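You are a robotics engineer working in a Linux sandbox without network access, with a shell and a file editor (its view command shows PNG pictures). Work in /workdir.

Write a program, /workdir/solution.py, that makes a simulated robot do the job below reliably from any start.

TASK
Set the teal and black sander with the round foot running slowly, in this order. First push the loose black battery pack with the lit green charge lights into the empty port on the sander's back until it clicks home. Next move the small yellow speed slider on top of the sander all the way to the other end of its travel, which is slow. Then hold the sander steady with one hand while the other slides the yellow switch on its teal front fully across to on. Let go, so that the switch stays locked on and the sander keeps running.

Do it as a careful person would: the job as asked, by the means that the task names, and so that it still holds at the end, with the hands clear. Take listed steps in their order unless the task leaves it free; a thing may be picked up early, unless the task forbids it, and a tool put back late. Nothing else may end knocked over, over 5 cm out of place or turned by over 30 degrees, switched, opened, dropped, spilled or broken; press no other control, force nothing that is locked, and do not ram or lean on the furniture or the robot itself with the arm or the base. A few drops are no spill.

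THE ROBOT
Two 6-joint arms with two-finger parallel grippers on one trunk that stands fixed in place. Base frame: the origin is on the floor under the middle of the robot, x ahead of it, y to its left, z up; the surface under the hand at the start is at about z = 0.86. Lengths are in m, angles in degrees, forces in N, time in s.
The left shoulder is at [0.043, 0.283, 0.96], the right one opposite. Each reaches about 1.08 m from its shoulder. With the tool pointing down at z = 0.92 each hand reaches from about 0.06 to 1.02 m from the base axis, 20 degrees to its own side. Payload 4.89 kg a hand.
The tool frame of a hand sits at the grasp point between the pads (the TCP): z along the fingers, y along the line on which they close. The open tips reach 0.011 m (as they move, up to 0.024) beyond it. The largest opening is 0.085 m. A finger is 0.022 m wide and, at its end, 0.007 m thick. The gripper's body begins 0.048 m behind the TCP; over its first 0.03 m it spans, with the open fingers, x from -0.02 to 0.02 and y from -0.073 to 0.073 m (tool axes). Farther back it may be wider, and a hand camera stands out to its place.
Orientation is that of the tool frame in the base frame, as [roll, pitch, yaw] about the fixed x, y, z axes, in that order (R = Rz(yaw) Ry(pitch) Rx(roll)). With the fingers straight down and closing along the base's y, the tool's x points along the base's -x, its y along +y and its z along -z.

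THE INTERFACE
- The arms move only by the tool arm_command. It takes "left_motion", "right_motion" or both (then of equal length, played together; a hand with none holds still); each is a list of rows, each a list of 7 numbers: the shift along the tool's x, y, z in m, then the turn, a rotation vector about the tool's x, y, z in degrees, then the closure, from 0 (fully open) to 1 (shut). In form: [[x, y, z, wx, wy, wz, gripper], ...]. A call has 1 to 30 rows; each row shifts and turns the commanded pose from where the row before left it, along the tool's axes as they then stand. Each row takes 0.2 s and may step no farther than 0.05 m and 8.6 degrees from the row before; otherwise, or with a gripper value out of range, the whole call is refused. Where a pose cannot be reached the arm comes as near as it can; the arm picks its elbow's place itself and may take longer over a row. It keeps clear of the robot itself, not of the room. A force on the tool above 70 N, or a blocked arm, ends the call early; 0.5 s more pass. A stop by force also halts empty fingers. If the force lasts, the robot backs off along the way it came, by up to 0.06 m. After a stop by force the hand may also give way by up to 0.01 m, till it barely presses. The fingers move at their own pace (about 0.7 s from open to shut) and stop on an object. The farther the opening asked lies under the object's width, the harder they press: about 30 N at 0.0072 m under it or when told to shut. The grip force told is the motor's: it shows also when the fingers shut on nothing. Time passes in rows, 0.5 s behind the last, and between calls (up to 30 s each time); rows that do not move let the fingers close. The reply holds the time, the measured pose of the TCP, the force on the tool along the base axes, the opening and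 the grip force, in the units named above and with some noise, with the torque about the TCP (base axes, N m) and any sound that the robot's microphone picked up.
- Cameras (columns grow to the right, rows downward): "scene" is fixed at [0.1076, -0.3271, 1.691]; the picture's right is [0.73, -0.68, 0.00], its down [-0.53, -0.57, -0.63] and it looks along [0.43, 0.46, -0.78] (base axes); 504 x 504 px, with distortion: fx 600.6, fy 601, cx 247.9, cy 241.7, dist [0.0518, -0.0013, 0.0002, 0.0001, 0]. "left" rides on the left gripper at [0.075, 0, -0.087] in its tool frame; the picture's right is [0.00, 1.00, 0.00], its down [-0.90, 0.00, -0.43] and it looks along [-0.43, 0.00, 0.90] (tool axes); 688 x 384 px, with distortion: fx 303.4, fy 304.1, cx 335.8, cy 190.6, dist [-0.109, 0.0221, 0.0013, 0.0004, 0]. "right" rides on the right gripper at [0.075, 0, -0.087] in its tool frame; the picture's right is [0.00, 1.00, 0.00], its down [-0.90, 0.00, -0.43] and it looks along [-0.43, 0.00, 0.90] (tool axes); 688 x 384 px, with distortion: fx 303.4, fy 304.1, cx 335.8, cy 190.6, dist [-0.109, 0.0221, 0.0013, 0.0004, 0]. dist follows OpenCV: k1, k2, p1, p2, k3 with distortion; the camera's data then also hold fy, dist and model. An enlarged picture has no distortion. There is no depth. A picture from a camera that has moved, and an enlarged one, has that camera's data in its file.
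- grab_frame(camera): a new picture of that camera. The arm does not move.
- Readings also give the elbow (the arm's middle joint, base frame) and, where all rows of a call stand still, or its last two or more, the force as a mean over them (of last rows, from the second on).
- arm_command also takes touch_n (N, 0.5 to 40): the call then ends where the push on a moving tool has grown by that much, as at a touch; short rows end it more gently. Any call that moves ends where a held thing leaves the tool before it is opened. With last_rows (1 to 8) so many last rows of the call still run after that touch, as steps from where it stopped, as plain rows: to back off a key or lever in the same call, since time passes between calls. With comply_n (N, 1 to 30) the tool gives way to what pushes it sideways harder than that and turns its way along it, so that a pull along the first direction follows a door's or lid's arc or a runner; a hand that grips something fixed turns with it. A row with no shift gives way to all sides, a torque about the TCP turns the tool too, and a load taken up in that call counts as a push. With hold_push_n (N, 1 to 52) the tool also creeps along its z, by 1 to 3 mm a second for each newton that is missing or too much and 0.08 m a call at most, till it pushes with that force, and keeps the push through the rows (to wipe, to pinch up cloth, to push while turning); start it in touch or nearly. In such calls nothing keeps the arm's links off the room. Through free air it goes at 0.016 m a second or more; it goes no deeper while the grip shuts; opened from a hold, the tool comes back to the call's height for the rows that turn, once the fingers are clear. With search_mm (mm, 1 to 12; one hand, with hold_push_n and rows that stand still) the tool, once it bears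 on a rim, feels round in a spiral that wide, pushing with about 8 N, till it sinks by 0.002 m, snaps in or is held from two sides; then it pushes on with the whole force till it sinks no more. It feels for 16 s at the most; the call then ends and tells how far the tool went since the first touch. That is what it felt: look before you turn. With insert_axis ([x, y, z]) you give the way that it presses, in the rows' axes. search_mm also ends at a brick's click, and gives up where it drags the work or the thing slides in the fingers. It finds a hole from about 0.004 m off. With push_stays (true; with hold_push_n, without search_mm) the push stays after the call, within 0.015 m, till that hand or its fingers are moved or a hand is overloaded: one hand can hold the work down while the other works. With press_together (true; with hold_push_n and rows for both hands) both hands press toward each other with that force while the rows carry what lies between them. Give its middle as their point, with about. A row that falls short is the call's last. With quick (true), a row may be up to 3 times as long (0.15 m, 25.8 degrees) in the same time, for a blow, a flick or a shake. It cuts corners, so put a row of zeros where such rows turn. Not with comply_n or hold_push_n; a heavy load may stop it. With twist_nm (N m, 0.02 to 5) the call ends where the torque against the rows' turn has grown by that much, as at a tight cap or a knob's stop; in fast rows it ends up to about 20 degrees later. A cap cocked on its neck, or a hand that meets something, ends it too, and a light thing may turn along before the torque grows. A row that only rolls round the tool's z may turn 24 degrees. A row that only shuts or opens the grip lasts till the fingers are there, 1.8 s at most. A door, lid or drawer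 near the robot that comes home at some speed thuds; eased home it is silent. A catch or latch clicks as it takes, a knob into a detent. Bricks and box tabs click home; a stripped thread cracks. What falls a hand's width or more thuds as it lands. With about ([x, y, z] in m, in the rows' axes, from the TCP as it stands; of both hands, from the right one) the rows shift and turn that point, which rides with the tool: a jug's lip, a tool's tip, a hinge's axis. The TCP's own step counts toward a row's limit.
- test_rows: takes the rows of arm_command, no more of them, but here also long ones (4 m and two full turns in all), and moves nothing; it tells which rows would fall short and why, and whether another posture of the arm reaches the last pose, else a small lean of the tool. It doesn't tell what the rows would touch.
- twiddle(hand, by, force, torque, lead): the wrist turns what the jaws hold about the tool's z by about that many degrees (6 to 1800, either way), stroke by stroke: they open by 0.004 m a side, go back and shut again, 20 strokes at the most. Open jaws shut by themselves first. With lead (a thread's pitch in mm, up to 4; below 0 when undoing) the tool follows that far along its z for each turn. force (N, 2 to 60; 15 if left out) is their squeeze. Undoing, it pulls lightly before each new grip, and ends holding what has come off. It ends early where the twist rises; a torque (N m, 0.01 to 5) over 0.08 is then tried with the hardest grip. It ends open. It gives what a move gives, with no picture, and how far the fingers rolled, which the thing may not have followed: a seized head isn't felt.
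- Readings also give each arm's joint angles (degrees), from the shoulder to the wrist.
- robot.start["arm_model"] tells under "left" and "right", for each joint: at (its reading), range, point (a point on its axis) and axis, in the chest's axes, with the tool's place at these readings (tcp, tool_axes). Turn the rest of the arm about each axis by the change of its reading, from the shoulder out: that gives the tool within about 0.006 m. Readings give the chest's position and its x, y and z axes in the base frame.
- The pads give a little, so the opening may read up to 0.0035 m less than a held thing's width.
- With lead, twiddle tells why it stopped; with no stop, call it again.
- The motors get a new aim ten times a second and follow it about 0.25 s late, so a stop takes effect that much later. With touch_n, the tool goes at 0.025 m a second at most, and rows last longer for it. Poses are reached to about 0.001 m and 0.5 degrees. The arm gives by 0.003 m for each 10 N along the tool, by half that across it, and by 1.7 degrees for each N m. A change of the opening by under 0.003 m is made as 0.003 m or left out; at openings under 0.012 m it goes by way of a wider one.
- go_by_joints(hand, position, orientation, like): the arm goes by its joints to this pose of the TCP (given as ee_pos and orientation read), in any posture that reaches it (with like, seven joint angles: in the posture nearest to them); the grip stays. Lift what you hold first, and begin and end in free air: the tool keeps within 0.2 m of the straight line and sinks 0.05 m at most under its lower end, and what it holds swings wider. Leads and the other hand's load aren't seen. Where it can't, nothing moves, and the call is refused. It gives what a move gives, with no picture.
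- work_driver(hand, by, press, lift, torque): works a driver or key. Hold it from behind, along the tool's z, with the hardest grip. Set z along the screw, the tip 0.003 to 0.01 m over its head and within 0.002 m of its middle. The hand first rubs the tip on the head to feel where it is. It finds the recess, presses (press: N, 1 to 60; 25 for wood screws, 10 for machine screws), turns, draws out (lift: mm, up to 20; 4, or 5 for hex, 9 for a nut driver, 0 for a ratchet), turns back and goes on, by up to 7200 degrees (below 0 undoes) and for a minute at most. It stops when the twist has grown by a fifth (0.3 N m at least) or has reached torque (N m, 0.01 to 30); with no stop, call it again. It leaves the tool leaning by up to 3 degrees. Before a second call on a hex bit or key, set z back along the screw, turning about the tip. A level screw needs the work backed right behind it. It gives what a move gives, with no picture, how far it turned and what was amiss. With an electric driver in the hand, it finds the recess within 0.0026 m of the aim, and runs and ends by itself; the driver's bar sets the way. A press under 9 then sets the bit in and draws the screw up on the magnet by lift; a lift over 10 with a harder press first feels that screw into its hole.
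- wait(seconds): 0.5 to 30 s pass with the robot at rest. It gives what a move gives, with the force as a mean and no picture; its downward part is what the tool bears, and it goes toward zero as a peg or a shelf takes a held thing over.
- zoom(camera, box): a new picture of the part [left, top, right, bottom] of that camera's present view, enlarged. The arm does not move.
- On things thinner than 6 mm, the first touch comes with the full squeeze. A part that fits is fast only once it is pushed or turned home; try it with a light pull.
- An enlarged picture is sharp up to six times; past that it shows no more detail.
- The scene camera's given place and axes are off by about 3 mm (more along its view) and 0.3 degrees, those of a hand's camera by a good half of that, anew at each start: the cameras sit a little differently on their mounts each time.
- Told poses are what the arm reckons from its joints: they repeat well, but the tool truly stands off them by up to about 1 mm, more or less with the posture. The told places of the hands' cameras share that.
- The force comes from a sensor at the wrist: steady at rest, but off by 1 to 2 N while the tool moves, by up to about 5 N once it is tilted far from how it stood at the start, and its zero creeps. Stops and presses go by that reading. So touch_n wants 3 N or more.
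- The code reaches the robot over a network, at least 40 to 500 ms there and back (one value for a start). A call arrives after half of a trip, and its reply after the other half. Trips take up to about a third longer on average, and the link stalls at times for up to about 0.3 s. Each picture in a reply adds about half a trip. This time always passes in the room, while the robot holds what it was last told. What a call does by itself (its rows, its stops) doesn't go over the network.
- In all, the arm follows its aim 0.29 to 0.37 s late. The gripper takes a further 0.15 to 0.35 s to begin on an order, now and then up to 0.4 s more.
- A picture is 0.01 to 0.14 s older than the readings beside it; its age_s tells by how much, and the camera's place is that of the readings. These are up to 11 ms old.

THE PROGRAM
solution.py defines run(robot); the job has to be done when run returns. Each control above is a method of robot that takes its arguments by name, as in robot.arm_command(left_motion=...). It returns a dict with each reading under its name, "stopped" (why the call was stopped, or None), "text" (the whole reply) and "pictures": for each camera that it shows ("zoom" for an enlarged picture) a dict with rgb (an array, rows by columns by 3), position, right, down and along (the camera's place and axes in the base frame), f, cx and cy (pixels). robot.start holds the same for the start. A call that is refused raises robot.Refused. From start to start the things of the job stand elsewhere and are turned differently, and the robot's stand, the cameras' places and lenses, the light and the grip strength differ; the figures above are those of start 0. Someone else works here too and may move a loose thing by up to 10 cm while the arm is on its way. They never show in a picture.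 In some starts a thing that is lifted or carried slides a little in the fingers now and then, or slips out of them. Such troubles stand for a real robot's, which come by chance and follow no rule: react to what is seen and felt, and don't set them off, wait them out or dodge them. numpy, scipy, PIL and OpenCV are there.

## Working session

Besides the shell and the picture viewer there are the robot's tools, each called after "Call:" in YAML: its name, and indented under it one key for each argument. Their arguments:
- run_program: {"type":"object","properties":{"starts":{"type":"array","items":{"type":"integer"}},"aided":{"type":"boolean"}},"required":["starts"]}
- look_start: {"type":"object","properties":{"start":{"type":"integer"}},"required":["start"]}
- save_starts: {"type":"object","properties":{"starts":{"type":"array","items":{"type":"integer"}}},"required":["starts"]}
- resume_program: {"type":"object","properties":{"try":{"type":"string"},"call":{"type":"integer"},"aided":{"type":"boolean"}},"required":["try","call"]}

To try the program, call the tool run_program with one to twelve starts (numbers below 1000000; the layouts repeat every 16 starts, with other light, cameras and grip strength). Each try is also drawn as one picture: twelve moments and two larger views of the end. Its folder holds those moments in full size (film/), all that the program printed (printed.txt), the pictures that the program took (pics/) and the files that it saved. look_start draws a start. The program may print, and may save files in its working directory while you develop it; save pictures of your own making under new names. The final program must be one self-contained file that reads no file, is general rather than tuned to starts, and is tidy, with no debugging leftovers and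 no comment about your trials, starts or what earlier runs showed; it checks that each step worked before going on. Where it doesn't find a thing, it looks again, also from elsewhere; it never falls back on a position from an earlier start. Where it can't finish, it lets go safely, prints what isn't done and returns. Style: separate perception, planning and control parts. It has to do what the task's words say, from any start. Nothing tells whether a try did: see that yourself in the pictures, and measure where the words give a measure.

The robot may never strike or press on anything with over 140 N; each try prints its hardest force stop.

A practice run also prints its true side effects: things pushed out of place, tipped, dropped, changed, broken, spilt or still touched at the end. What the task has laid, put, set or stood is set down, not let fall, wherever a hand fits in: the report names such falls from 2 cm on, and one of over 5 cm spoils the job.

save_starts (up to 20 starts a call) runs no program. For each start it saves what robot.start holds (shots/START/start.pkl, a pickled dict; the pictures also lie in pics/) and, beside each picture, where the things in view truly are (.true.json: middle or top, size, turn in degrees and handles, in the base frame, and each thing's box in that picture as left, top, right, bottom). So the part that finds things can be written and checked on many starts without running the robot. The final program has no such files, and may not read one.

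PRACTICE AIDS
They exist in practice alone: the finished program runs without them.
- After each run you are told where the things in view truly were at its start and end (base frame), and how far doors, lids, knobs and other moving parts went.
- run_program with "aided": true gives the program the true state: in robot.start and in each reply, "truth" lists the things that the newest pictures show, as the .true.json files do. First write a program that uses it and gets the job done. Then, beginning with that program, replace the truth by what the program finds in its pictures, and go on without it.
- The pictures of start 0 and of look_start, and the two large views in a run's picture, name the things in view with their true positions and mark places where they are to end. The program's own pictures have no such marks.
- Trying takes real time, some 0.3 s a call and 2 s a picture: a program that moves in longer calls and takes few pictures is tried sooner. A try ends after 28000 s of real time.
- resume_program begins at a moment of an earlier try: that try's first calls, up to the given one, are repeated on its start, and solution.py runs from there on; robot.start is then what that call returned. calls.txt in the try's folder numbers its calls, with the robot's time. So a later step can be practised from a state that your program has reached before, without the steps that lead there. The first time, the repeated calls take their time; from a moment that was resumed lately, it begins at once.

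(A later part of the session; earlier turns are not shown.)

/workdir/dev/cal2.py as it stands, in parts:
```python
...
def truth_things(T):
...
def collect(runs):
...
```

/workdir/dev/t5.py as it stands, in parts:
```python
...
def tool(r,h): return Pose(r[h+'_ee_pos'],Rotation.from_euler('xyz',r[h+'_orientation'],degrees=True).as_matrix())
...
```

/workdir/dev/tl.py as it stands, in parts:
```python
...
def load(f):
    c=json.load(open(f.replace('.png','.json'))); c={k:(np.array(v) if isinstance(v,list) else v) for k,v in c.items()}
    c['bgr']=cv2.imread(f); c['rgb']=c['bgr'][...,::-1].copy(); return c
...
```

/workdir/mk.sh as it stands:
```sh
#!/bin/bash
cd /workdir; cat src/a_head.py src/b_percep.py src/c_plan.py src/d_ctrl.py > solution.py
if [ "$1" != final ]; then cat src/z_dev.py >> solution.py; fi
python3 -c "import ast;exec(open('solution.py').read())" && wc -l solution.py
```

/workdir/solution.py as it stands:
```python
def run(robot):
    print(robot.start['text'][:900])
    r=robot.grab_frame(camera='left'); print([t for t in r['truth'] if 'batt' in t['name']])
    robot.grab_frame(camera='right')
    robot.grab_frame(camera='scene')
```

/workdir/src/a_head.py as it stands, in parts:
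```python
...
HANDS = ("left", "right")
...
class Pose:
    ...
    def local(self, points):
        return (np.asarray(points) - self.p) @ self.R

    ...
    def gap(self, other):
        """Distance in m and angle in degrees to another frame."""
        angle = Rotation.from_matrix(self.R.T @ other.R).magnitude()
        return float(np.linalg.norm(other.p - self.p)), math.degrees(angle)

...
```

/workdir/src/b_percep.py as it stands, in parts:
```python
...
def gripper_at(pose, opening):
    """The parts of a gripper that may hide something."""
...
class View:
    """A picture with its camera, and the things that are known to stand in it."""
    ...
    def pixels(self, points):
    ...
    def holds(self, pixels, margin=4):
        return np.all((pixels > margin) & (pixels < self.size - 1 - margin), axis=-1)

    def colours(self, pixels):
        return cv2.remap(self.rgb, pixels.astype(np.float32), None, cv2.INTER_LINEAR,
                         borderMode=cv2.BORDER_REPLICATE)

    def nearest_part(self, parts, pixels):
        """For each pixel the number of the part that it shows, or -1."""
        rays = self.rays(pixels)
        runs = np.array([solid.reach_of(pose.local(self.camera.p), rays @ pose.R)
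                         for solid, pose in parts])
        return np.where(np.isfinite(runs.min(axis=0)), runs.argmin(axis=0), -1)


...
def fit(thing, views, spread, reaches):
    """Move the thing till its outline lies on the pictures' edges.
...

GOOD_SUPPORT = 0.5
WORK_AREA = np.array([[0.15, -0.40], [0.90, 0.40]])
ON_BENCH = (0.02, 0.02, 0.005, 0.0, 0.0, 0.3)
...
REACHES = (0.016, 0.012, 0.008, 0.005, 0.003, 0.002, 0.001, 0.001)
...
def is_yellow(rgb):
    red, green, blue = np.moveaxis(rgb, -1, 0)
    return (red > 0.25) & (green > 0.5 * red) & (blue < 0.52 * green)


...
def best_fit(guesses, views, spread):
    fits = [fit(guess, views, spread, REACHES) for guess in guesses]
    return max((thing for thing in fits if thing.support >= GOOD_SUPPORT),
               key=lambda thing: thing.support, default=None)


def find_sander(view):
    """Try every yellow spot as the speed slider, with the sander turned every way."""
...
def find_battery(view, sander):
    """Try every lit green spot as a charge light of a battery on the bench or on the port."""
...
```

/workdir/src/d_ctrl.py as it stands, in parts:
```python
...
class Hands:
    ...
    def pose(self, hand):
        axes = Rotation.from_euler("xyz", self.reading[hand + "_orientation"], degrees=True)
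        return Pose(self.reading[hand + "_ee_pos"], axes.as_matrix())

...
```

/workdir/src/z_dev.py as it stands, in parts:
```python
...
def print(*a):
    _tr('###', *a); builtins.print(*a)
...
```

```bash
cd /workdir && cat > dev/ev2.py <<'EOF'
import pv, time
from cal2 import *
runs=[r for r in sorted(glob.glob('/workdir/runs/*')) if r.split('/')[-1][:3] in sys.argv[1:]]
pics=[p for p in collect(runs) if p['tool'].p[2]>1.1]
for i in range(16):
    d=pickle.load(open(f'/workdir/shots/{i}/start.pkl','rb')); T={}
    for f in glob.glob(f'/workdir/shots/{i}/pics/*.true.json'):
        L=json.load(open(f)); L=L if isinstance(L,list) else L['things']
        for t in L: T[t['name']]=t
    S,B=truth_things(T); S.knobs=np.array([-.007,.007])
    for h in HANDS: pics.append(dict(pic=d['pictures'][h],S=S,B=B,known=[gripper_at(tool(d,k),.085) for k in HANDS],run=f'shot{i}{h[0]}',i=0))
log=[]
def bf(guesses,views,spread):
    fits=[fit(g,views,spread,REACHES) for g in guesses]; log[:]=fits
    return None
pv.best_fit=bf
for p in pics:
    out=f"{p['run'][-11:]:12s}{p['i']:3d}"
    for nm,t in (('S',p['S']),('B',p['B'])):
        if p['S'] is None: continue
        v=View(p['pic'],p['known'][:2]+([p['S']] if nm=='B' else [])); t0=time.time()
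        pv.find_sander(v) if nm=='S' else pv.find_battery(v,p['S'])
        ok=lambda f:t is not None and f.pose.gap(t.pose)[0]<.008 and f.pose.gap(t.pose)[1]<5
        good=[f.support for f in log if ok(f)]; bad=[f for f in log if not ok(f)]; w=max(bad,key=lambda f:f.support,default=None)
        out+=f" | {nm} n{len(log):2d} {time.time()-t0:4.1f}s good {max(good,default=0):.2f}x{len(good)} bad "+(f"{w.support:.2f} "+(f"({w.pose.gap(t.pose)[0]*1e3:.0f}mm,{w.pose.gap(t.pose)[1]:.0f})" if t else '') if w else '-')
    print(out)
EOF
cd dev && time python3 ev2.py 016 017 020
```

```text
016_start14   6 | S n28  2.0s good 0.86x4 bad 0.11 (39mm,123) | B n 3  0.2s good 0.85x3 bad -
016_start14  13 | S n12  0.7s good 0.86x3 bad 0.49 (7mm,55) | B n 6  0.3s good 0.00x0 bad 0.71 (28mm,0)
/017_start0   6 | S n56  3.9s good 0.88x4 bad 0.43 (3mm,180) | B n 0  0.0s good 0.00x0 bad -
/017_start0   8 | S n20  1.5s good 0.89x4 bad 0.17 (50mm,171) | B n 3  0.2s good 0.90x3 bad -
/017_start0  15 | S n20  1.4s good 0.86x4 bad 0.08 (85mm,150) | B n 6  0.2s good 0.00x0 bad 0.63 (24mm,0)
/017_start1   6 | S n24  1.7s good 0.85x4 bad 0.20 (92mm,131) | B n 3  0.1s good 0.87x3 bad -
/017_start1  13 | S n20  1.2s good 0.81x3 bad 0.54 (5mm,28) | B n 3  0.2s good 0.00x0 bad 0.67 (23mm,0)
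/017_start1  38 | S n20  1.4s good 0.77x3 bad 0.40 (4mm,37) | B n 6  0.3s good 0.76x1 bad 0.67 (7mm,6)
/017_start4   6 | S n24  1.6s good 0.86x3 bad 0.44 (3mm,22) | B n 3  0.2s good 0.90x3 bad -
/017_start4  13 | S n20  1.0s good 0.00x0 bad 0.76 (5mm,5) | B n 0  0.0s good 0.00x0 bad -
/017_start5   6 | S n20  1.2s good 0.86x4 bad 0.08 (45mm,8) | B n 3  0.1s good 0.87x3 bad -
/017_start5  13 | S n12  0.8s good 0.81x4 bad 0.11 (63mm,156) | B n 6  0.2s good 0.00x0 bad 0.62 (18mm,0)
/017_start6   6 | S n36  2.3s good 0.85x4 bad 0.21 (36mm,168) | B n 3  0.2s good 0.82x3 bad -
/017_start6  13 | S n 8  0.6s good 0.81x4 bad 0.15 (66mm,137) | B n 3  0.2s good 0.00x0 bad 0.63 (23mm,0)
/017_start6  25 | S n36  2.6s good 0.83x4 bad 0.29 (222mm,91) | B n 3  0.2s good 0.84x3 bad -
/017_start6  32 | S n16  1.0s good 0.82x1 bad 0.51 (3mm,18) | B n 3  0.0s good 0.00x0 bad 0.00 (35mm,29)
/017_start6  43 | S n32  2.3s good 0.84x4 bad 0.30 (223mm,90) | B n 3  0.2s good 0.86x3 bad -
/017_start6  50 | S n16  1.0s good 0.82x2 bad 0.48 (3mm,79) | B n 0  0.0s good 0.00x0 bad -
/017_start7   6 | S n16  1.2s good 0.87x4 bad 0.29 (4mm,154) | B n 0  0.0s good 0.00x0 bad -
/017_start7   8 | S n16  1.2s good 0.86x4 bad 0.13 (56mm,168) | B n 3  0.2s good 0.90x3 bad -
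/017_start7  15 | S n24  1.4s good 0.86x1 bad 0.72 (5mm,7) | B n 3  0.2s good 0.00x0 bad 0.72 (23mm,0)
/020_start2   4 | S n28  1.9s good 0.86x3 bad 0.49 (2mm,16) | B n 3  0.2s good 0.78x3 bad -
/020_start2  11 | S n16  0.9s good 0.83x3 bad 0.53 (3mm,37) | B n 3  0.2s good 0.85x2 bad 0.24 (11mm,22)
/020_start2  68 | S n32  2.3s good 0.75x1 bad 0.71 (2mm,7) | B n 6  0.3s good 0.80x3 bad 0.69 (69mm,5)
/020_start3   4 | S n36  2.4s good 0.85x4 bad 0.21 (216mm,42) | B n 3  0.1s good 0.85x3 bad -
/020_start3  12 | S n20  1.5s good 0.88x3 bad 0.55 (4mm,33) | B n 3  0.2s good 0.84x3 bad -
/020_start3  20 | S n32  2.3s good 0.85x4 bad 0.20 (216mm,59) | B n 3  0.2s good 0.89x3 bad -
/020_start3  28 | S n24  1.1s good 0.82x2 bad 0.67 (4mm,13) | B n 0  0.0s good 0.00x0 bad -
/020_start3  88 | S n28  1.9s good 0.77x4 bad 0.17 (39mm,173) | B n 6  0.4s good 0.87x3 bad 0.65 (65mm,7)
/020_start5   4 | S n16  1.2s good 0.86x4 bad 0.13 (20mm,160) | B n 3  0.2s good 0.87x3 bad -
/020_start5  12 | S n36  2.6s good 0.88x3 bad 0.47 (2mm,51) | B n 3  0.2s good 0.85x3 bad -
/020_start6   4 | S n36  2.3s good 0.83x4 bad 0.24 (223mm,17) | B n 3  0.1s good 0.84x3 bad -
/020_start6  12 | S n28  1.9s good 0.84x3 bad 0.50 (4mm,33) | B n 3  0.2s good 0.84x3 bad -
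shot0l        0 | S n24  1.6s good 0.86x2 bad 0.46 (5mm,80) | B n 0  0.0s good 0.00x0 bad -
shot0r        0 | S n28  2.0s good 0.89x5 bad 0.19 (229mm,9) | B n 0  0.0s good 0.00x0 bad -
shot1l        0 | S n24  1.2s good 0.84x3 bad 0.74 (5mm,7) | B n 3  0.2s good 0.81x3 bad -
shot1r        0 | S n24  1.6s good 0.88x4 bad 0.57 (4mm,179) | B n 3  0.2s good 0.86x2 bad 0.12 (44mm,133)
shot2l        0 | S n20  1.2s good 0.00x0 bad 0.18 (252mm,103) | B n 3  0.2s good 0.92x3 bad -
shot2r        0 | S n20  1.1s good 0.00x0 bad 0.12 (95mm,11) | B n 3  0.2s good 0.90x3 bad -
shot3l        0 | S n 8  0.5s good 0.00x0 bad 0.12 (66mm,166) | B n 3  0.2s good 0.92x3 bad -
shot3r        0 | S n16  1.1s good 0.89x4 bad 0.11 (160mm,6) | B n 0  0.0s good 0.00x0 bad -
shot4l        0 | S n40  2.1s good 0.86x3 bad 0.62 (6mm,34) | B n 3  0.2s good 0.93x3 bad -
shot4r        0 | S n12  0.7s good 0.00x0 bad 0.12 (95mm,17) | B n 3  0.2s good 0.92x3 bad -
shot5l        0 | S n32  2.1s good 0.88x1 bad 0.50 (2mm,74) | B n 6  0.2s good 0.79x3 bad 0.00 (197mm,45)
shot5r        0 | S n16  1.2s good 0.91x2 bad 0.48 (2mm,24) | B n 3  0.2s good 0.91x1 bad 0.27 (44mm,166)
shot6l        0 | S n16  1.0s good 0.00x0 bad 0.17 (239mm,139) | B n 3  0.2s good 0.92x3 bad -
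shot6r        0 | S n36  2.2s good 0.84x4 bad 0.57 (4mm,10) | B n 6  0.3s good 0.77x6 bad -
shot7l        0 | S n28  1.7s good 0.88x1 bad 0.70 (4mm,6) | B n 3  0.1s good 0.67x3 bad -
shot7r        0 | S n20  1.4s good 0.89x7 bad 0.57 (3mm,180) | B n 3  0.2s good 0.90x2 bad 0.14 (43mm,139)
shot8l        0 | S n32  1.7s good 0.89x1 bad 0.48 (2mm,34) | B n 0  0.0s good 0.00x0 bad -
shot8r        0 | S n24  1.3s good 0.86x4 bad 0.42 (2mm,51) | B n 3  0.1s good 0.80x2 bad 0.35 (46mm,171)
shot9l        0 | S n20  1.2s good 0.81x4 bad 0.27 (280mm,41) | B n 3  0.1s good 0.80x3 bad -
shot9r        0 | S n20  1.4s good 0.80x2 bad 0.79 (5mm,5) | B n 3  0.2s good 0.90x2 bad 0.15 (44mm,132)
shot10l       0 | S n12  0.9s good 0.87x2 bad 0.47 (1mm,46) | B n 6  0.2s good 0.90x3 bad 0.00 (218mm,45)
shot10r       0 | S n16  0.9s good 0.88x4 bad 0.12 (233mm,10) | B n 3  0.2s good 0.80x3 bad -
shot11l       0 | S n16  1.0s good 0.84x1 bad 0.53 (2mm,61) | B n 6  0.2s good 0.92x3 bad 0.00 (217mm,0)
shot11r       0 | S n16  0.9s good 0.90x4 bad 0.09 (102mm,1) | B n 3  0.2s good 0.93x3 bad -
shot12l       0 | S n52  2.8s good 0.87x1 bad 0.46 (4mm,77) | B n 3  0.1s good 0.68x3 bad -
shot12r       0 | S n40  2.2s good 0.86x4 bad 0.55 (3mm,38) | B n 3  0.2s good 0.92x3 bad -
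shot13l       0 | S n24  1.3s good 0.84x2 bad 0.57 (4mm,21) | B n 3  0.1s good 0.87x3 bad -
shot13r       0 | S n28  1.2s good 0.88x3 bad 0.55 (6mm,27) | B n 3  0.2s good 0.81x3 bad -
shot14l       0 | S n24  1.6s good 0.89x2 bad 0.49 (7mm,83) | B n 0  0.0s good 0.00x0 bad -
shot14r       0 | S n20  1.5s good 0.91x4 bad 0.17 (229mm,64) | B n 0  0.0s good 0.00x0 bad -
shot15l       0 | S n16  1.0s good 0.85x3 bad 0.44 (2mm,56) | B n 3  0.1s good 0.80x3 bad -
shot15r       0 | S n16  0.9s good 0.88x4 bad 0.15 (228mm,10) | B n 3  0.2s good 0.78x2 bad 0.12 (41mm,138)
real	1m52.142s
user	1m52.030s
sys	0m0.183s
```

```bash
cd /workdir && cat > dev/ev3.py <<'EOF'
from cal2 import *
runs=[r for r in sorted(glob.glob('/workdir/runs/*')) if r.split('/')[-1][:3] in sys.argv[1:]]
pics=collect(runs); Y=[];G=[]
for p in pics:
    v=View(p['pic'],p['known'])
    for t in (p['S'],p['B']):
        if t is None: continue
        t=fit(t,[v],(.003,.003,.003,0,0,.01,0,0),(.003,.002,.001))
        if t.support<.6: continue
        parts=t.parts()+[q for k in v.known if k.solids is not t.solids for q in k.parts()]
        for j,(so,po) in enumerate(t.parts()):
            if so.colour in('yellow','green'):
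                c=so.corners.mean(0); px=v.pixels(po.at(c+(so.corners-c)*(.6 if so.colour=='yellow' else .2))); ok=v.holds(px)&(v.nearest_part(parts,px)==j)
                if ok.mean()<.8: continue
                r,g,b=np.median(v.colours(px[ok][None])[0],0)
                (Y if so.colour=='yellow' else G).append((r,g/r,b/g) if so.colour=='yellow' else (g,g-r,g-b,v.camera.local(po.p)[2]))
np.set_printoptions(precision=2,suppress=True)
print(len(Y),np.percentile(Y,[0,1,5,50,95,99,100],axis=0).T); G=np.array(G); print(len(G),np.percentile(G[G[:,3]>.25],[0,1,5,50,95,99,100],axis=0).T);print(np.percentile(G[G[:,3]<.25],[0,1,5,50,95,99,100],axis=0).T)
EOF
cd dev && time python3 ev3.py 016 017 020
```

```text
220 [[0.22 0.24 0.35 0.75 1.1  1.12 1.15]
 [0.54 0.56 0.57 0.66 0.81 0.82 0.83]
 [0.13 0.14 0.16 0.29 0.4  0.42 0.42]]
385 [[0.88 0.91 1.06 1.26 1.35 1.45 1.48]
 [0.06 0.08 0.1  0.19 0.33 0.36 0.38]
 [0.03 0.05 0.06 0.15 0.3  0.34 0.36]
 [0.25 0.25 0.26 0.26 0.39 0.45 0.45]]
[[1.09 1.09 1.16 1.31 1.43 1.5  1.5 ]
 [0.02 0.03 0.06 0.2  0.27 0.29 0.29]
 [0.   0.01 0.02 0.15 0.2  0.21 0.22]
 [0.12 0.12 0.12 0.12 0.18 0.18 0.18]]
real	0m14.632s
user	0m14.667s
sys	0m0.140s
```

```bash
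cd /workdir && python3 - <<'EOF'
s=open('src/b_percep.py').read()
rep=[("(red > 0.25) & (green > 0.5 * red)","(red > 0.15) & (green > 0.48 * red)"),
("GOOD_SUPPORT = 0.5\n","GOOD_SUPPORT = 0.5                      # share of the outline that confirms a known thing\nSURE_SUPPORT = 0.62                     # and the share that identifies a thing searched for\n"),
('''    fits = [fit(guess, views, spread, REACHES) for guess in guesses]
    return max((thing for thing in fits if thing.support >= GOOD_SUPPORT),
               key=lambda thing: thing.support, default=None)
''','''    fits = [fit(guess, views, spread, REACHES) for guess in guesses]
    fits = [fit(thing, views, spread, REACHES[2:]) for thing in fits if thing.support > 0.35]
    return max((thing for thing in fits if thing.support >= SURE_SUPPORT),
               key=lambda thing: thing.support, default=None)
'''),
]
for a,b in rep:
    assert a in s,a; s=s.replace(a,b)
open('src/b_percep.py','w').write(s)
EOF
./mk.sh; cat > dev/sum.sh <<'EOF'
#!/bin/bash
# short view of a trace
sed -e 's/  TRUE.*sander \[/ S[/; s/  */ /g' $1/trace.txt | cut -c1-${2:-190}
EOF
chmod +x dev/sum.sh
```

```text
1014 solution.py
```

Call:
run_program:
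  starts: [24,25,26,27,28,29,31,38]
  aided: true

```text
start 24: the program ran to its end; ended at 145 s after 69 calls; force stops 0; side effects: none; picture: runs/022_start24/film.png
truly, at the start (base frame, m): sander middle [0.586, -0.019, 0.929], turned -99.0 degrees; sander speed slider middle [0.574, -0.024, 1.002], slid to 0.014 (shut 0.0, open 0.014); sander switch middle [0.512, -0.001, 0.947], slid to 0.0 (shut 0.0, open 0.014); used sanding disc middle [0.553, -0.014, 0.861], turned 81.0 degrees; varnished door middle [0.625, 0.335, 0.869], turned 90.0 degrees; new sanding disc middle [0.55, -0.19, 0.861], turned 90.0 degrees; battery pack middle [0.35, 0.0, 0.882], turned 90.0 degrees; heat gun middle [0.825, 0.008, 0.949], turned -65.0 degrees; new sanding disc middle [0.7, -0.19, 0.861], turned 90.0 degrees
truly, at the end (base frame, m): sander middle [0.587, -0.018, 0.929], turned -98.0 degrees; sander speed slider middle [0.577, -0.009, 1.002], slid to 0.0 (shut 0.0, open 0.014); sander switch middle [0.511, -0.014, 0.947], slid to 0.014 (shut 0.0, open 0.014); varnished door middle [0.625, 0.335, 0.869], turned 90.0 degrees; new sanding disc middle [0.55, -0.19, 0.861], turned 90.0 degrees; new sanding disc middle [0.7, -0.19, 0.861], turned 90.0 degrees; battery pack middle [0.638, -0.025, 0.934], turned 82.0 degrees; used sanding disc middle [0.554, -0.013, 0.861], turned 82.0 degrees
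truly, parts that move: sander speed slider slides from 0 (shut) to 14 (open) mm: 14 at the start, -0 to 14 on the way, 0 at the end; sander switch slides from 0 (shut) to 14 (open) mm: 0 at the start, 0 to 14 on the way, 14 at the end; heat gun switch slides from 0 (shut) to 24 (open) mm: 0 at the start, 0 to 0 on the way, 0 at the end
The sander runs slowly.

start 25: the program ran to its end; ended at 176 s after 84 calls; force stops 0; side effects: none; picture: runs/022_start25/film.png
truly, at the start (base frame, m): sander middle [0.598, 0.076, 0.929], turned -84.0 degrees; sander speed slider middle [0.588, 0.068, 1.002], slid to 0.014 (shut 0.0, open 0.014); sander switch middle [0.522, 0.076, 0.947], slid to 0.0 (shut 0.0, open 0.014); new sanding disc middle [0.55, -0.14, 0.861], turned 90.0 degrees; varnished door middle [0.625, 0.385, 0.869], turned 90.0 degrees; battery pack middle [0.35, 0.05, 0.882], turned 90.0 degrees; used sanding disc middle [0.565, 0.073, 0.861], turned 96.0 degrees; new sanding disc middle [0.7, -0.14, 0.861], turned 90.0 degrees
truly, at the end (base frame, m): sander middle [0.598, 0.075, 0.929], turned -84.0 degrees; sander speed slider middle [0.587, 0.081, 1.002], slid to 0.0 (shut 0.0, open 0.014); sander switch middle [0.524, 0.06, 0.947], slid to 0.014 (shut 0.0, open 0.014); varnished door middle [0.625, 0.385, 0.869], turned 90.0 degrees; new sanding disc middle [0.55, -0.14, 0.861], turned 90.0 degrees; battery pack middle [0.65, 0.081, 0.934], turned 96.0 degrees; used sanding disc middle [0.566, 0.072, 0.861], turned 96.0 degrees; new sanding disc middle [0.7, -0.14, 0.861], turned 90.0 degrees
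truly, parts that move: sander speed slider slides from 0 (shut) to 14 (open) mm: 14 at the start, -0 to 14 on the way, 0 at the end; sander switch slides from 0 (shut) to 14 (open) mm: 0 at the start, 0 to 14 on the way, 14 at the end; heat gun switch slides from 0 (shut) to 24 (open) mm: 0 at the start, 0 to 0 on the way, 0 at the end
While pushing the battery home: stopped in row 28 (right hand): the force on the tool changed by as much as was asked; the commanded pose now lies on the row's line, as far along as the tool got
The sander runs slowly.

start 26: the program ran to its end; ended at 154 s after 69 calls; force stops 0; side effects: none; picture: runs/022_start26/film.png
truly, at the start (base frame, m): sander middle [0.642, -0.016, 0.929], turned -95.0 degrees; sander speed slider middle [0.63, -0.022, 1.002], slid to 0.014 (shut 0.0, open 0.014); sander switch middle [0.567, -0.003, 0.947], slid to 0.0 (shut 0.0, open 0.014); battery pack middle [0.4, 0.0, 0.882], turned 90.0 degrees; varnished door middle [0.675, 0.335, 0.869], turned 90.0 degrees; used sanding disc middle [0.609, -0.013, 0.861], turned 85.0 degrees; new sanding disc middle [0.6, -0.19, 0.861], turned 90.0 degrees; heat gun switch middle [0.9, 0.02, 1.044], slid to 0.0 (shut 0.0, open 0.024); heat gun middle [0.875, 0.008, 0.949], turned -65.0 degrees
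truly, at the end (base frame, m): sander middle [0.642, -0.016, 0.929], turned -94.0 degrees; sander speed slider middle [0.632, -0.008, 1.002], slid to 0.0 (shut 0.0, open 0.014); sander switch middle [0.567, -0.017, 0.947], slid to 0.014 (shut 0.0, open 0.014); new sanding disc middle [0.6, -0.19, 0.861], turned 90.0 degrees; varnished door middle [0.675, 0.335, 0.869], turned 90.0 degrees; new sanding disc middle [0.75, -0.19, 0.861], turned 90.0 degrees
truly, parts that move: sander speed slider slides from 0 (shut) to 14 (open) mm: 14 at the start, -0 to 14 on the way, 0 at the end; sander switch slides from 0 (shut) to 14 (open) mm: 0 at the start, 0 to 14 on the way, 14 at the end; heat gun switch slides from 0 (shut) to 24 (open) mm: 0 at the start, 0 to 0 on the way, 0 at the end
The sander runs slowly.

start 27: the program ran to its end; ended at 148 s after 68 calls; force stops 0; side effects: none; picture: runs/022_start27/film.png
truly, at the start (base frame, m): sander middle [0.696, -0.011, 0.929], turned -92.0 degrees; sander speed slider middle [0.685, -0.017, 1.002], slid to 0.014 (shut 0.0, open 0.014); sander switch middle [0.621, -0.001, 0.947], slid to 0.0 (shut 0.0, open 0.014); battery pack middle [0.45, 0.0, 0.882], turned 90.0 degrees; new sanding disc middle [0.65, -0.19, 0.861], turned 90.0 degrees; used sanding disc middle [0.663, -0.01, 0.861], turned 88.0 degrees; varnished door middle [0.725, 0.335, 0.869], turned 90.0 degrees; new sanding disc middle [0.8, -0.19, 0.861], turned 90.0 degrees
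truly, at the end (base frame, m): sander middle [0.697, -0.011, 0.929], turned -91.0 degrees; sander speed slider middle [0.686, -0.004, 1.002], slid to 0.0 (shut 0.0, open 0.014); sander switch middle [0.621, -0.016, 0.947], slid to 0.014 (shut 0.0, open 0.014); new sanding disc middle [0.65, -0.19, 0.861], turned 90.0 degrees; varnished door middle [0.725, 0.335, 0.869], turned 90.0 degrees
truly, parts that move: sander speed slider slides from 0 (shut) to 14 (open) mm: 14 at the start, -0 to 14 on the way, 0 at the end; sander switch slides from 0 (shut) to 14 (open) mm: 0 at the start, 0 to 14 on the way, 14 at the end; heat gun switch slides from 0 (shut) to 24 (open) mm: 0 at the start, 0 to 0 on the way, 0 at the end
The sander runs slowly.

start 28: the program ran to its end; ended at 160 s after 71 calls; force stops 0; side effects: none; picture: runs/022_start28/film.png
truly, at the start (base frame, m): sander middle [0.603, 0.0, 0.929], turned -90.0 degrees; sander speed slider middle [0.592, -0.007, 1.002], slid to 0.014 (shut 0.0, open 0.014); sander switch middle [0.528, 0.007, 0.947], slid to 0.0 (shut 0.0, open 0.014); new sanding disc middle [0.55, -0.19, 0.861], turned 90.0 degrees; battery pack middle [0.35, 0.0, 0.882], turned 90.0 degrees; new sanding disc middle [0.7, -0.19, 0.861], turned 90.0 degrees; used sanding disc middle [0.57, 0.0, 0.861], turned 90.0 degrees; varnished door middle [0.625, 0.335, 0.869], turned 90.0 degrees
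truly, at the end (base frame, m): sander middle [0.603, 0.0, 0.929], turned -90.0 degrees; sander speed slider middle [0.593, 0.007, 1.002], slid to 0.0 (shut 0.0, open 0.014); sander switch middle [0.528, -0.007, 0.947], slid to 0.014 (shut 0.0, open 0.014); varnished door middle [0.625, 0.335, 0.869], turned 90.0 degrees; new sanding disc middle [0.55, -0.19, 0.861], turned 90.0 degrees; new sanding disc middle [0.7, -0.19, 0.861], turned 90.0 degrees; battery pack middle [0.655, 0.0, 0.934], turned 90.0 degrees
truly, parts that move: sander speed slider slides from 0 (shut) to 14 (open) mm: 14 at the start, -0 to 14 on the way, 0 at the end; sander switch slides from 0 (shut) to 14 (open) mm: 0 at the start, 0 to 14 on the way, 14 at the end; heat gun switch slides from 0 (shut) to 24 (open) mm: 0 at the start, 0 to 0 on the way, 0 at the end
The sander runs slowly.

start 29: the program ran to its end; ended at 143 s after 68 calls; force stops 0; side effects: none; picture: runs/022_start29/film.png
truly, at the start (base frame, m): sander middle [0.634, 0.036, 0.929], turned -111.0 degrees; sander speed slider middle [0.621, 0.034, 1.002], slid to 0.014 (shut 0.0, open 0.014); sander switch middle [0.566, 0.07, 0.947], slid to 0.0 (shut 0.0, open 0.014); new sanding disc middle [0.6, -0.14, 0.861], turned 90.0 degrees; battery pack middle [0.4, 0.05, 0.882], turned 90.0 degrees; varnished door middle [0.675, 0.385, 0.869], turned 90.0 degrees; used sanding disc middle [0.603, 0.048, 0.861], turned 69.0 degrees; new sanding disc middle [0.75, -0.14, 0.861], turned 90.0 degrees
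truly, at the end (base frame, m): sander middle [0.635, 0.035, 0.929], turned -111.0 degrees; sander speed slider middle [0.627, 0.045, 1.002], slid to 0.0 (shut 0.0, open 0.014); sander switch middle [0.562, 0.055, 0.947], slid to 0.014 (shut 0.0, open 0.014); varnished door middle [0.675, 0.385, 0.869], turned 90.0 degrees; new sanding disc middle [0.6, -0.14, 0.861], turned 90.0 degrees; used sanding disc middle [0.604, 0.047, 0.861], turned 69.0 degrees; battery pack middle [0.683, 0.016, 0.934], turned 69.0 degrees
truly, parts that move: sander speed slider slides from 0 (shut) to 14 (open) mm: 14 at the start, -0 to 14 on the way, 0 at the end; sander switch slides from 0 (shut) to 14 (open) mm: 0 at the start, 0 to 14 on the way, 14 at the end; heat gun switch slides from 0 (shut) to 24 (open) mm: 0 at the start, 0 to 0 on the way, 0 at the end
The sander runs slowly.

start 31: the program ran to its end; ended at 169 s after 81 calls; force stops 0; side effects: none; picture: runs/022_start31/film.png
truly, at the start (base frame, m): sander middle [0.653, 0.0, 0.929], turned -90.0 degrees; sander speed slider middle [0.642, -0.007, 1.002], slid to 0.014 (shut 0.0, open 0.014); sander switch middle [0.578, 0.007, 0.947], slid to 0.0 (shut 0.0, open 0.014); varnished door middle [0.675, 0.335, 0.869], turned 90.0 degrees; new sanding disc middle [0.6, -0.19, 0.861], turned 90.0 degrees; battery pack middle [0.4, 0.0, 0.882], turned 90.0 degrees; used sanding disc middle [0.62, 0.0, 0.861], turned 90.0 degrees; new sanding disc middle [0.75, -0.19, 0.861], turned 90.0 degrees
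truly, at the end (base frame, m): sander middle [0.654, -0.001, 0.929], turned -89.0 degrees; sander speed slider middle [0.643, 0.006, 1.002], slid to 0.0 (shut 0.0, open 0.014); sander switch middle [0.578, -0.008, 0.947], slid to 0.014 (shut 0.0, open 0.014); new sanding disc middle [0.604, -0.191, 0.861], turned 90.0 degrees; varnished door middle [0.675, 0.335, 0.869], turned 90.0 degrees; new sanding disc middle [0.75, -0.19, 0.861], turned 90.0 degrees
truly, parts that move: sander speed slider slides from 0 (shut) to 14 (open) mm: 14 at the start, -0 to 14 on the way, 0 at the end; sander switch slides from 0 (shut) to 14 (open) mm: 0 at the start, 0 to 14 on the way, 14 at the end
While pushing the battery home: stopped in row 23 (right hand): the force on the tool changed by as much as was asked; the commanded pose now lies on the row's line, as far along as the tool got
The sander runs slowly.

start 38: the program ran to its end; ended at 190 s after 85 calls; force stops 0; side effects: none; picture: runs/022_start38/film.png
truly, at the start (base frame, m): sander middle [0.631, 0.001, 0.929], turned -59.0 degrees; sander speed slider middle [0.626, -0.011, 1.002], slid to 0.014 (shut 0.0, open 0.014); sander switch middle [0.563, -0.032, 0.947], slid to 0.0 (shut 0.0, open 0.014); new sanding disc middle [0.6, -0.19, 0.861], turned 90.0 degrees; varnished door middle [0.675, 0.335, 0.869], turned 90.0 degrees; battery pack middle [0.4, 0.0, 0.882], turned 90.0 degrees; used sanding disc middle [0.603, -0.016, 0.861], turned 121.0 degrees; new sanding disc middle [0.75, -0.19, 0.861], turned 90.0 degrees
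truly, at the end (base frame, m): sander middle [0.632, 0.0, 0.929], turned -58.0 degrees; sander speed slider middle [0.619, 0.001, 1.002], slid to 0.0 (shut 0.0, open 0.014); sander switch middle [0.571, -0.045, 0.947], slid to 0.014 (shut 0.0, open 0.014); new sanding disc middle [0.6, -0.19, 0.861], turned 90.0 degrees; varnished door middle [0.675, 0.335, 0.869], turned 90.0 degrees; battery pack middle [0.676, 0.028, 0.934], turned 122.0 degrees; new sanding disc middle [0.75, -0.19, 0.861], turned 90.0 degrees
truly, parts that move: sander speed slider slides from 0 (shut) to 14 (open) mm: 14 at the start, -0 to 14 on the way, 0 at the end; sander switch slides from 0 (shut) to 14 (open) mm: 0 at the start, 0 to 14 on the way, 14 at the end; heat gun switch slides from 0 (shut) to 24 (open) mm: 0 at the start, 0 to 0 on the way, 0 at the end
While pushing the battery home: stopped in row 5 (left hand): the force on the tool changed by as much as was asked; the commanded pose now lies on the row's line, as far along as the tool got
The sander runs slowly.
```

```bash
cd /workdir && for s in 25 31 38; do echo == $s; dev/sum.sh runs/022_start$s 150 | grep -B4 -A14 "###.*While" | grep -v park; done
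```

```text
== 25
 13 PICTURE left seat_battery/carry_over_seat/view S[0.598, 0.076, 0.929] -84.0 t0 pack [0.35, 0.05, 0.882] 90.0 t0 slider 0.014 switch 0.0
 fingertips_seen B [0.4506, 0.3193, 1.1712] yaw 180.00 tilt [-0.1, 0.0] k [0.0, 0.0] (False, False) sup 0.84
 follow S [0.5647, 0.0725, 0.8595] yaw 5.80 tilt [-0.0, -0.0] k [-6.9, 7.9] (True, True) sup 0.83
 14 33.6 seat_battery/carry_over_seat/move r [0.4989, -0.0926, 0.9134] [-180.0, -0.2, -174.5] F[-2.1, -1.1, 3.4] o0.0628 stopped in row 28 (right hand
### While pushing the battery home: stopped in row 28 (right hand): the force on the tool changed by as much as was asked; the commanded pose now lies
 15 34.6 let_go/put_battery_down/feel r [0.4989, -0.0926, 0.9135] [-180.0, -0.2, -174.5] F[0.5, -0.3, -3.2] o0.0628 stopped in row 2 (right hand): the
 16 36.3 let_go/withdraw/set_opening r [0.4989, -0.0926, 0.9135] [-180.0, -0.2, -174.5] F[0.1, -0.5, -0.4] o0.0852 
 17 39.8 let_go/withdraw/move r [0.4992, -0.0928, 1.08] [-180.0, -0.2, -174.5] F[-0.4, -0.3, -0.3] o0.0852 
 20 47.5 survey/move r [0.5402, -0.0498, 1.1698] [179.9, 0.1, -179.9] F[-0.3, 0.1, 0.0] o0.0852 
 21 PICTURE right survey/view S[0.598, 0.076, 0.929] -84.0 t0 pack [0.495, -0.093, 0.883] 94.0 t2 slider 0.014 switch 0.0
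 find_sander S [0.5645, 0.072, 0.8607] yaw 5.37 tilt [-0.0, 0.0] k [-6.8, 7.0] (True, True) sup 0.80
 find_battery B [0.4943, -0.0942, 0.8806] yaw 3.90 tilt [0.0, -0.0] k [0.0, 0.0] (False, False) sup 0.91
 TEST every row is in reach
 23 54.7 seat_battery/pick_battery/move r [0.4938, -0.0948, 0.952] [-179.8, -0.2, -176.3] F[0.2, 0.0, 0.2] o0.0852 
 24 PICTURE right seat_battery/pick_battery/view S[0.598, 0.076, 0.929] -84.0 t0 pack [0.495, -0.093, 0.883] 94.0 t2 slider 0.014 switch 0.0
 follow B [0.4952, -0.0933, 0.8835] yaw 3.99 tilt [0.0, -0.0] k [0.0, 0.0] (False, False) sup 0.75
 25 58.4 seat_battery/pick_battery/move r [0.4948, -0.0936, 0.8943] [-179.8, 0.2, -175.8] F[-0.1, 0.0, 0.4] o0.0852 
== 31
 11 PICTURE left seat_battery/carry_over_seat/view S[0.653, 0.0, 0.929] -90.0 t0 pack [0.4, 0.0, 0.882] 90.0 t0 slider 0.014 switch 0.0
 fingertips_seen B [0.4458, 0.3222, 1.1726] yaw -180.00 tilt [-0.0, -0.0] k [0.0, 0.0] (False, False) sup 0.86
 follow S [0.6197, -0.001, 0.8596] yaw 0.37 tilt [-0.0, -0.0] k [-6.0, 7.8] (False, True) sup 0.85
 12 28.6 seat_battery/carry_over_seat/move r [0.4987, -0.1445, 0.9118] [179.9, 0.1, -179.6] F[1.9, 0.5, 2.5] o0.062 stopped in row 23 (right hand): th
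### While pushing the battery home: stopped in row 23 (right hand): the force on the tool changed by as much as was asked; the commanded pose now lies
 13 29.6 let_go/put_battery_down/feel r [0.4987, -0.1445, 0.9118] [179.9, 0.1, -179.6] F[0.7, 0.4, 1.5] o0.062 stopped in row 2 (right hand): the forc
 14 31.4 let_go/withdraw/set_opening r [0.4987, -0.1445, 0.9118] [179.9, 0.1, -179.6] F[0.4, 0.0, 1.0] o0.0852 
 15 34.9 let_go/withdraw/move r [0.4982, -0.1448, 1.0797] [179.9, 0.1, -179.6] F[0.1, -0.1, 0.7] o0.0852 
 18 42.1 survey/move r [0.5405, -0.0494, 1.17] [180.0, -0.1, 179.9] F[0.5, 0.6, 0.9] o0.0852 
 19 PICTURE right survey/view S[0.653, 0.0, 0.929] -90.0 t0 pack [0.497, -0.144, 0.882] 90.0 t0 slider 0.014 switch 0.0
 find_sander S [0.6197, -0.0011, 0.8603] yaw 0.19 tilt [-0.0, 0.0] k [-6.7, 7.8] (True, True) sup 0.85
 find_battery B [0.4974, -0.1444, 0.8821] yaw 0.31 tilt [0.0, 0.0] k [0.0, 0.0] (False, False) sup 0.91
 TEST every row is in reach
 21 49.5 seat_battery/pick_battery/move r [0.4983, -0.1443, 0.9532] [-180.0, 0.2, -179.6] F[0.7, 0.3, 0.5] o0.0852 
 22 PICTURE right seat_battery/pick_battery/view S[0.653, 0.0, 0.929] -90.0 t0 pack [0.497, -0.144, 0.882] 90.0 t0 slider 0.014 switch 0.0
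 follow B [0.4975, -0.1446, 0.8813] yaw 0.39 tilt [0.0, 0.0] k [0.0, 0.0] (False, False) sup 0.79
 23 53.3 seat_battery/pick_battery/move r [0.4965, -0.1448, 0.8927] [-180.0, 0.2, -179.6] F[0.5, 0.4, 0.3] o0.0852 
== 38
 follow_held B [0.4007, -0.0001, 0.8822] yaw -0.02 tilt [0.3, -0.0] k [0.0, 0.0] (False, False) sup 0.82
 12 PICTURE right seat_battery/carry_over_seat/view S[0.631, 0.001, 0.929] -59.0 t0 pack [0.4, 0.0, 0.882] 90.0 t0 slider 0.014 switch 0.0
 follow S [0.603, -0.0168, 0.8596] yaw 30.83 tilt [-0.0, -0.0] k [-7.7, 7.0] (False, True) sup 0.87
 13 27.5 seat_battery/carry_over_seat/move l [0.4042, -0.0184, 0.9118] [-179.7, -0.1, -169.8] F[-0.8, 1.6, 3.7] o0.0621 stopped in row 5 (left hand): 
### While pushing the battery home: stopped in row 5 (left hand): the force on the tool changed by as much as was asked; the commanded pose now lies o
 14 28.6 let_go/put_battery_down/feel l [0.404, -0.0184, 0.9117] [-179.7, -0.1, -169.8] F[0.1, 0.0, 0.5] o0.0621 stopped in row 2 (left hand): the for
 15 30.6 let_go/withdraw/set_opening l [0.404, -0.0184, 0.9118] [-179.7, -0.1, -169.8] F[0.2, -0.1, 0.3] o0.0853 
 16 34.1 let_go/withdraw/move l [0.4034, -0.0182, 1.0795] [-179.7, -0.1, -169.8] F[0.0, 0.2, 0.2] o0.0853 
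 19 42.6 survey/move r [0.5396, -0.0503, 1.1697] [-180.0, 0.1, 180.0] F[0.3, 0.0, 0.6] o0.0853 
 20 PICTURE right survey/view S[0.631, 0.001, 0.929] -59.0 t0 pack [0.403, -0.019, 0.882] 100.0 t0 slider 0.014 switch 0.0
 find_sander S [0.603, -0.0165, 0.8609] yaw 30.72 tilt [-0.0, -0.0] k [-6.9, 6.6] (True, True) sup 0.83
 find_battery B [0.4028, -0.0195, 0.8813] yaw 9.50 tilt [0.0, 0.0] k [0.0, 0.0] (False, False) sup 0.86
 TEST every row is in reach
 22 48.6 choose_roles/move r [0.4499, -0.3199, 1.1701] [-180.0, 0.1, 180.0] F[0.1, -0.7, 0.1] o0.0853 
 23 53.8 seat_battery/pick_battery/move l [0.4031, -0.0201, 0.9529] [179.9, -0.1, -170.7] F[0.5, 0.0, 0.2] o0.0853 
 24 PICTURE left seat_battery/pick_battery/view S[0.631, 0.001, 0.929] -59.0 t0 pack [0.403, -0.019, 0.882] 100.0 t0 slider 0.014 switch 0.0
 follow B [0.404, -0.0191, 0.8819] yaw 9.65 tilt [0.0, 0.0] k [0.0, 0.0] (False, False) sup 0.73
```

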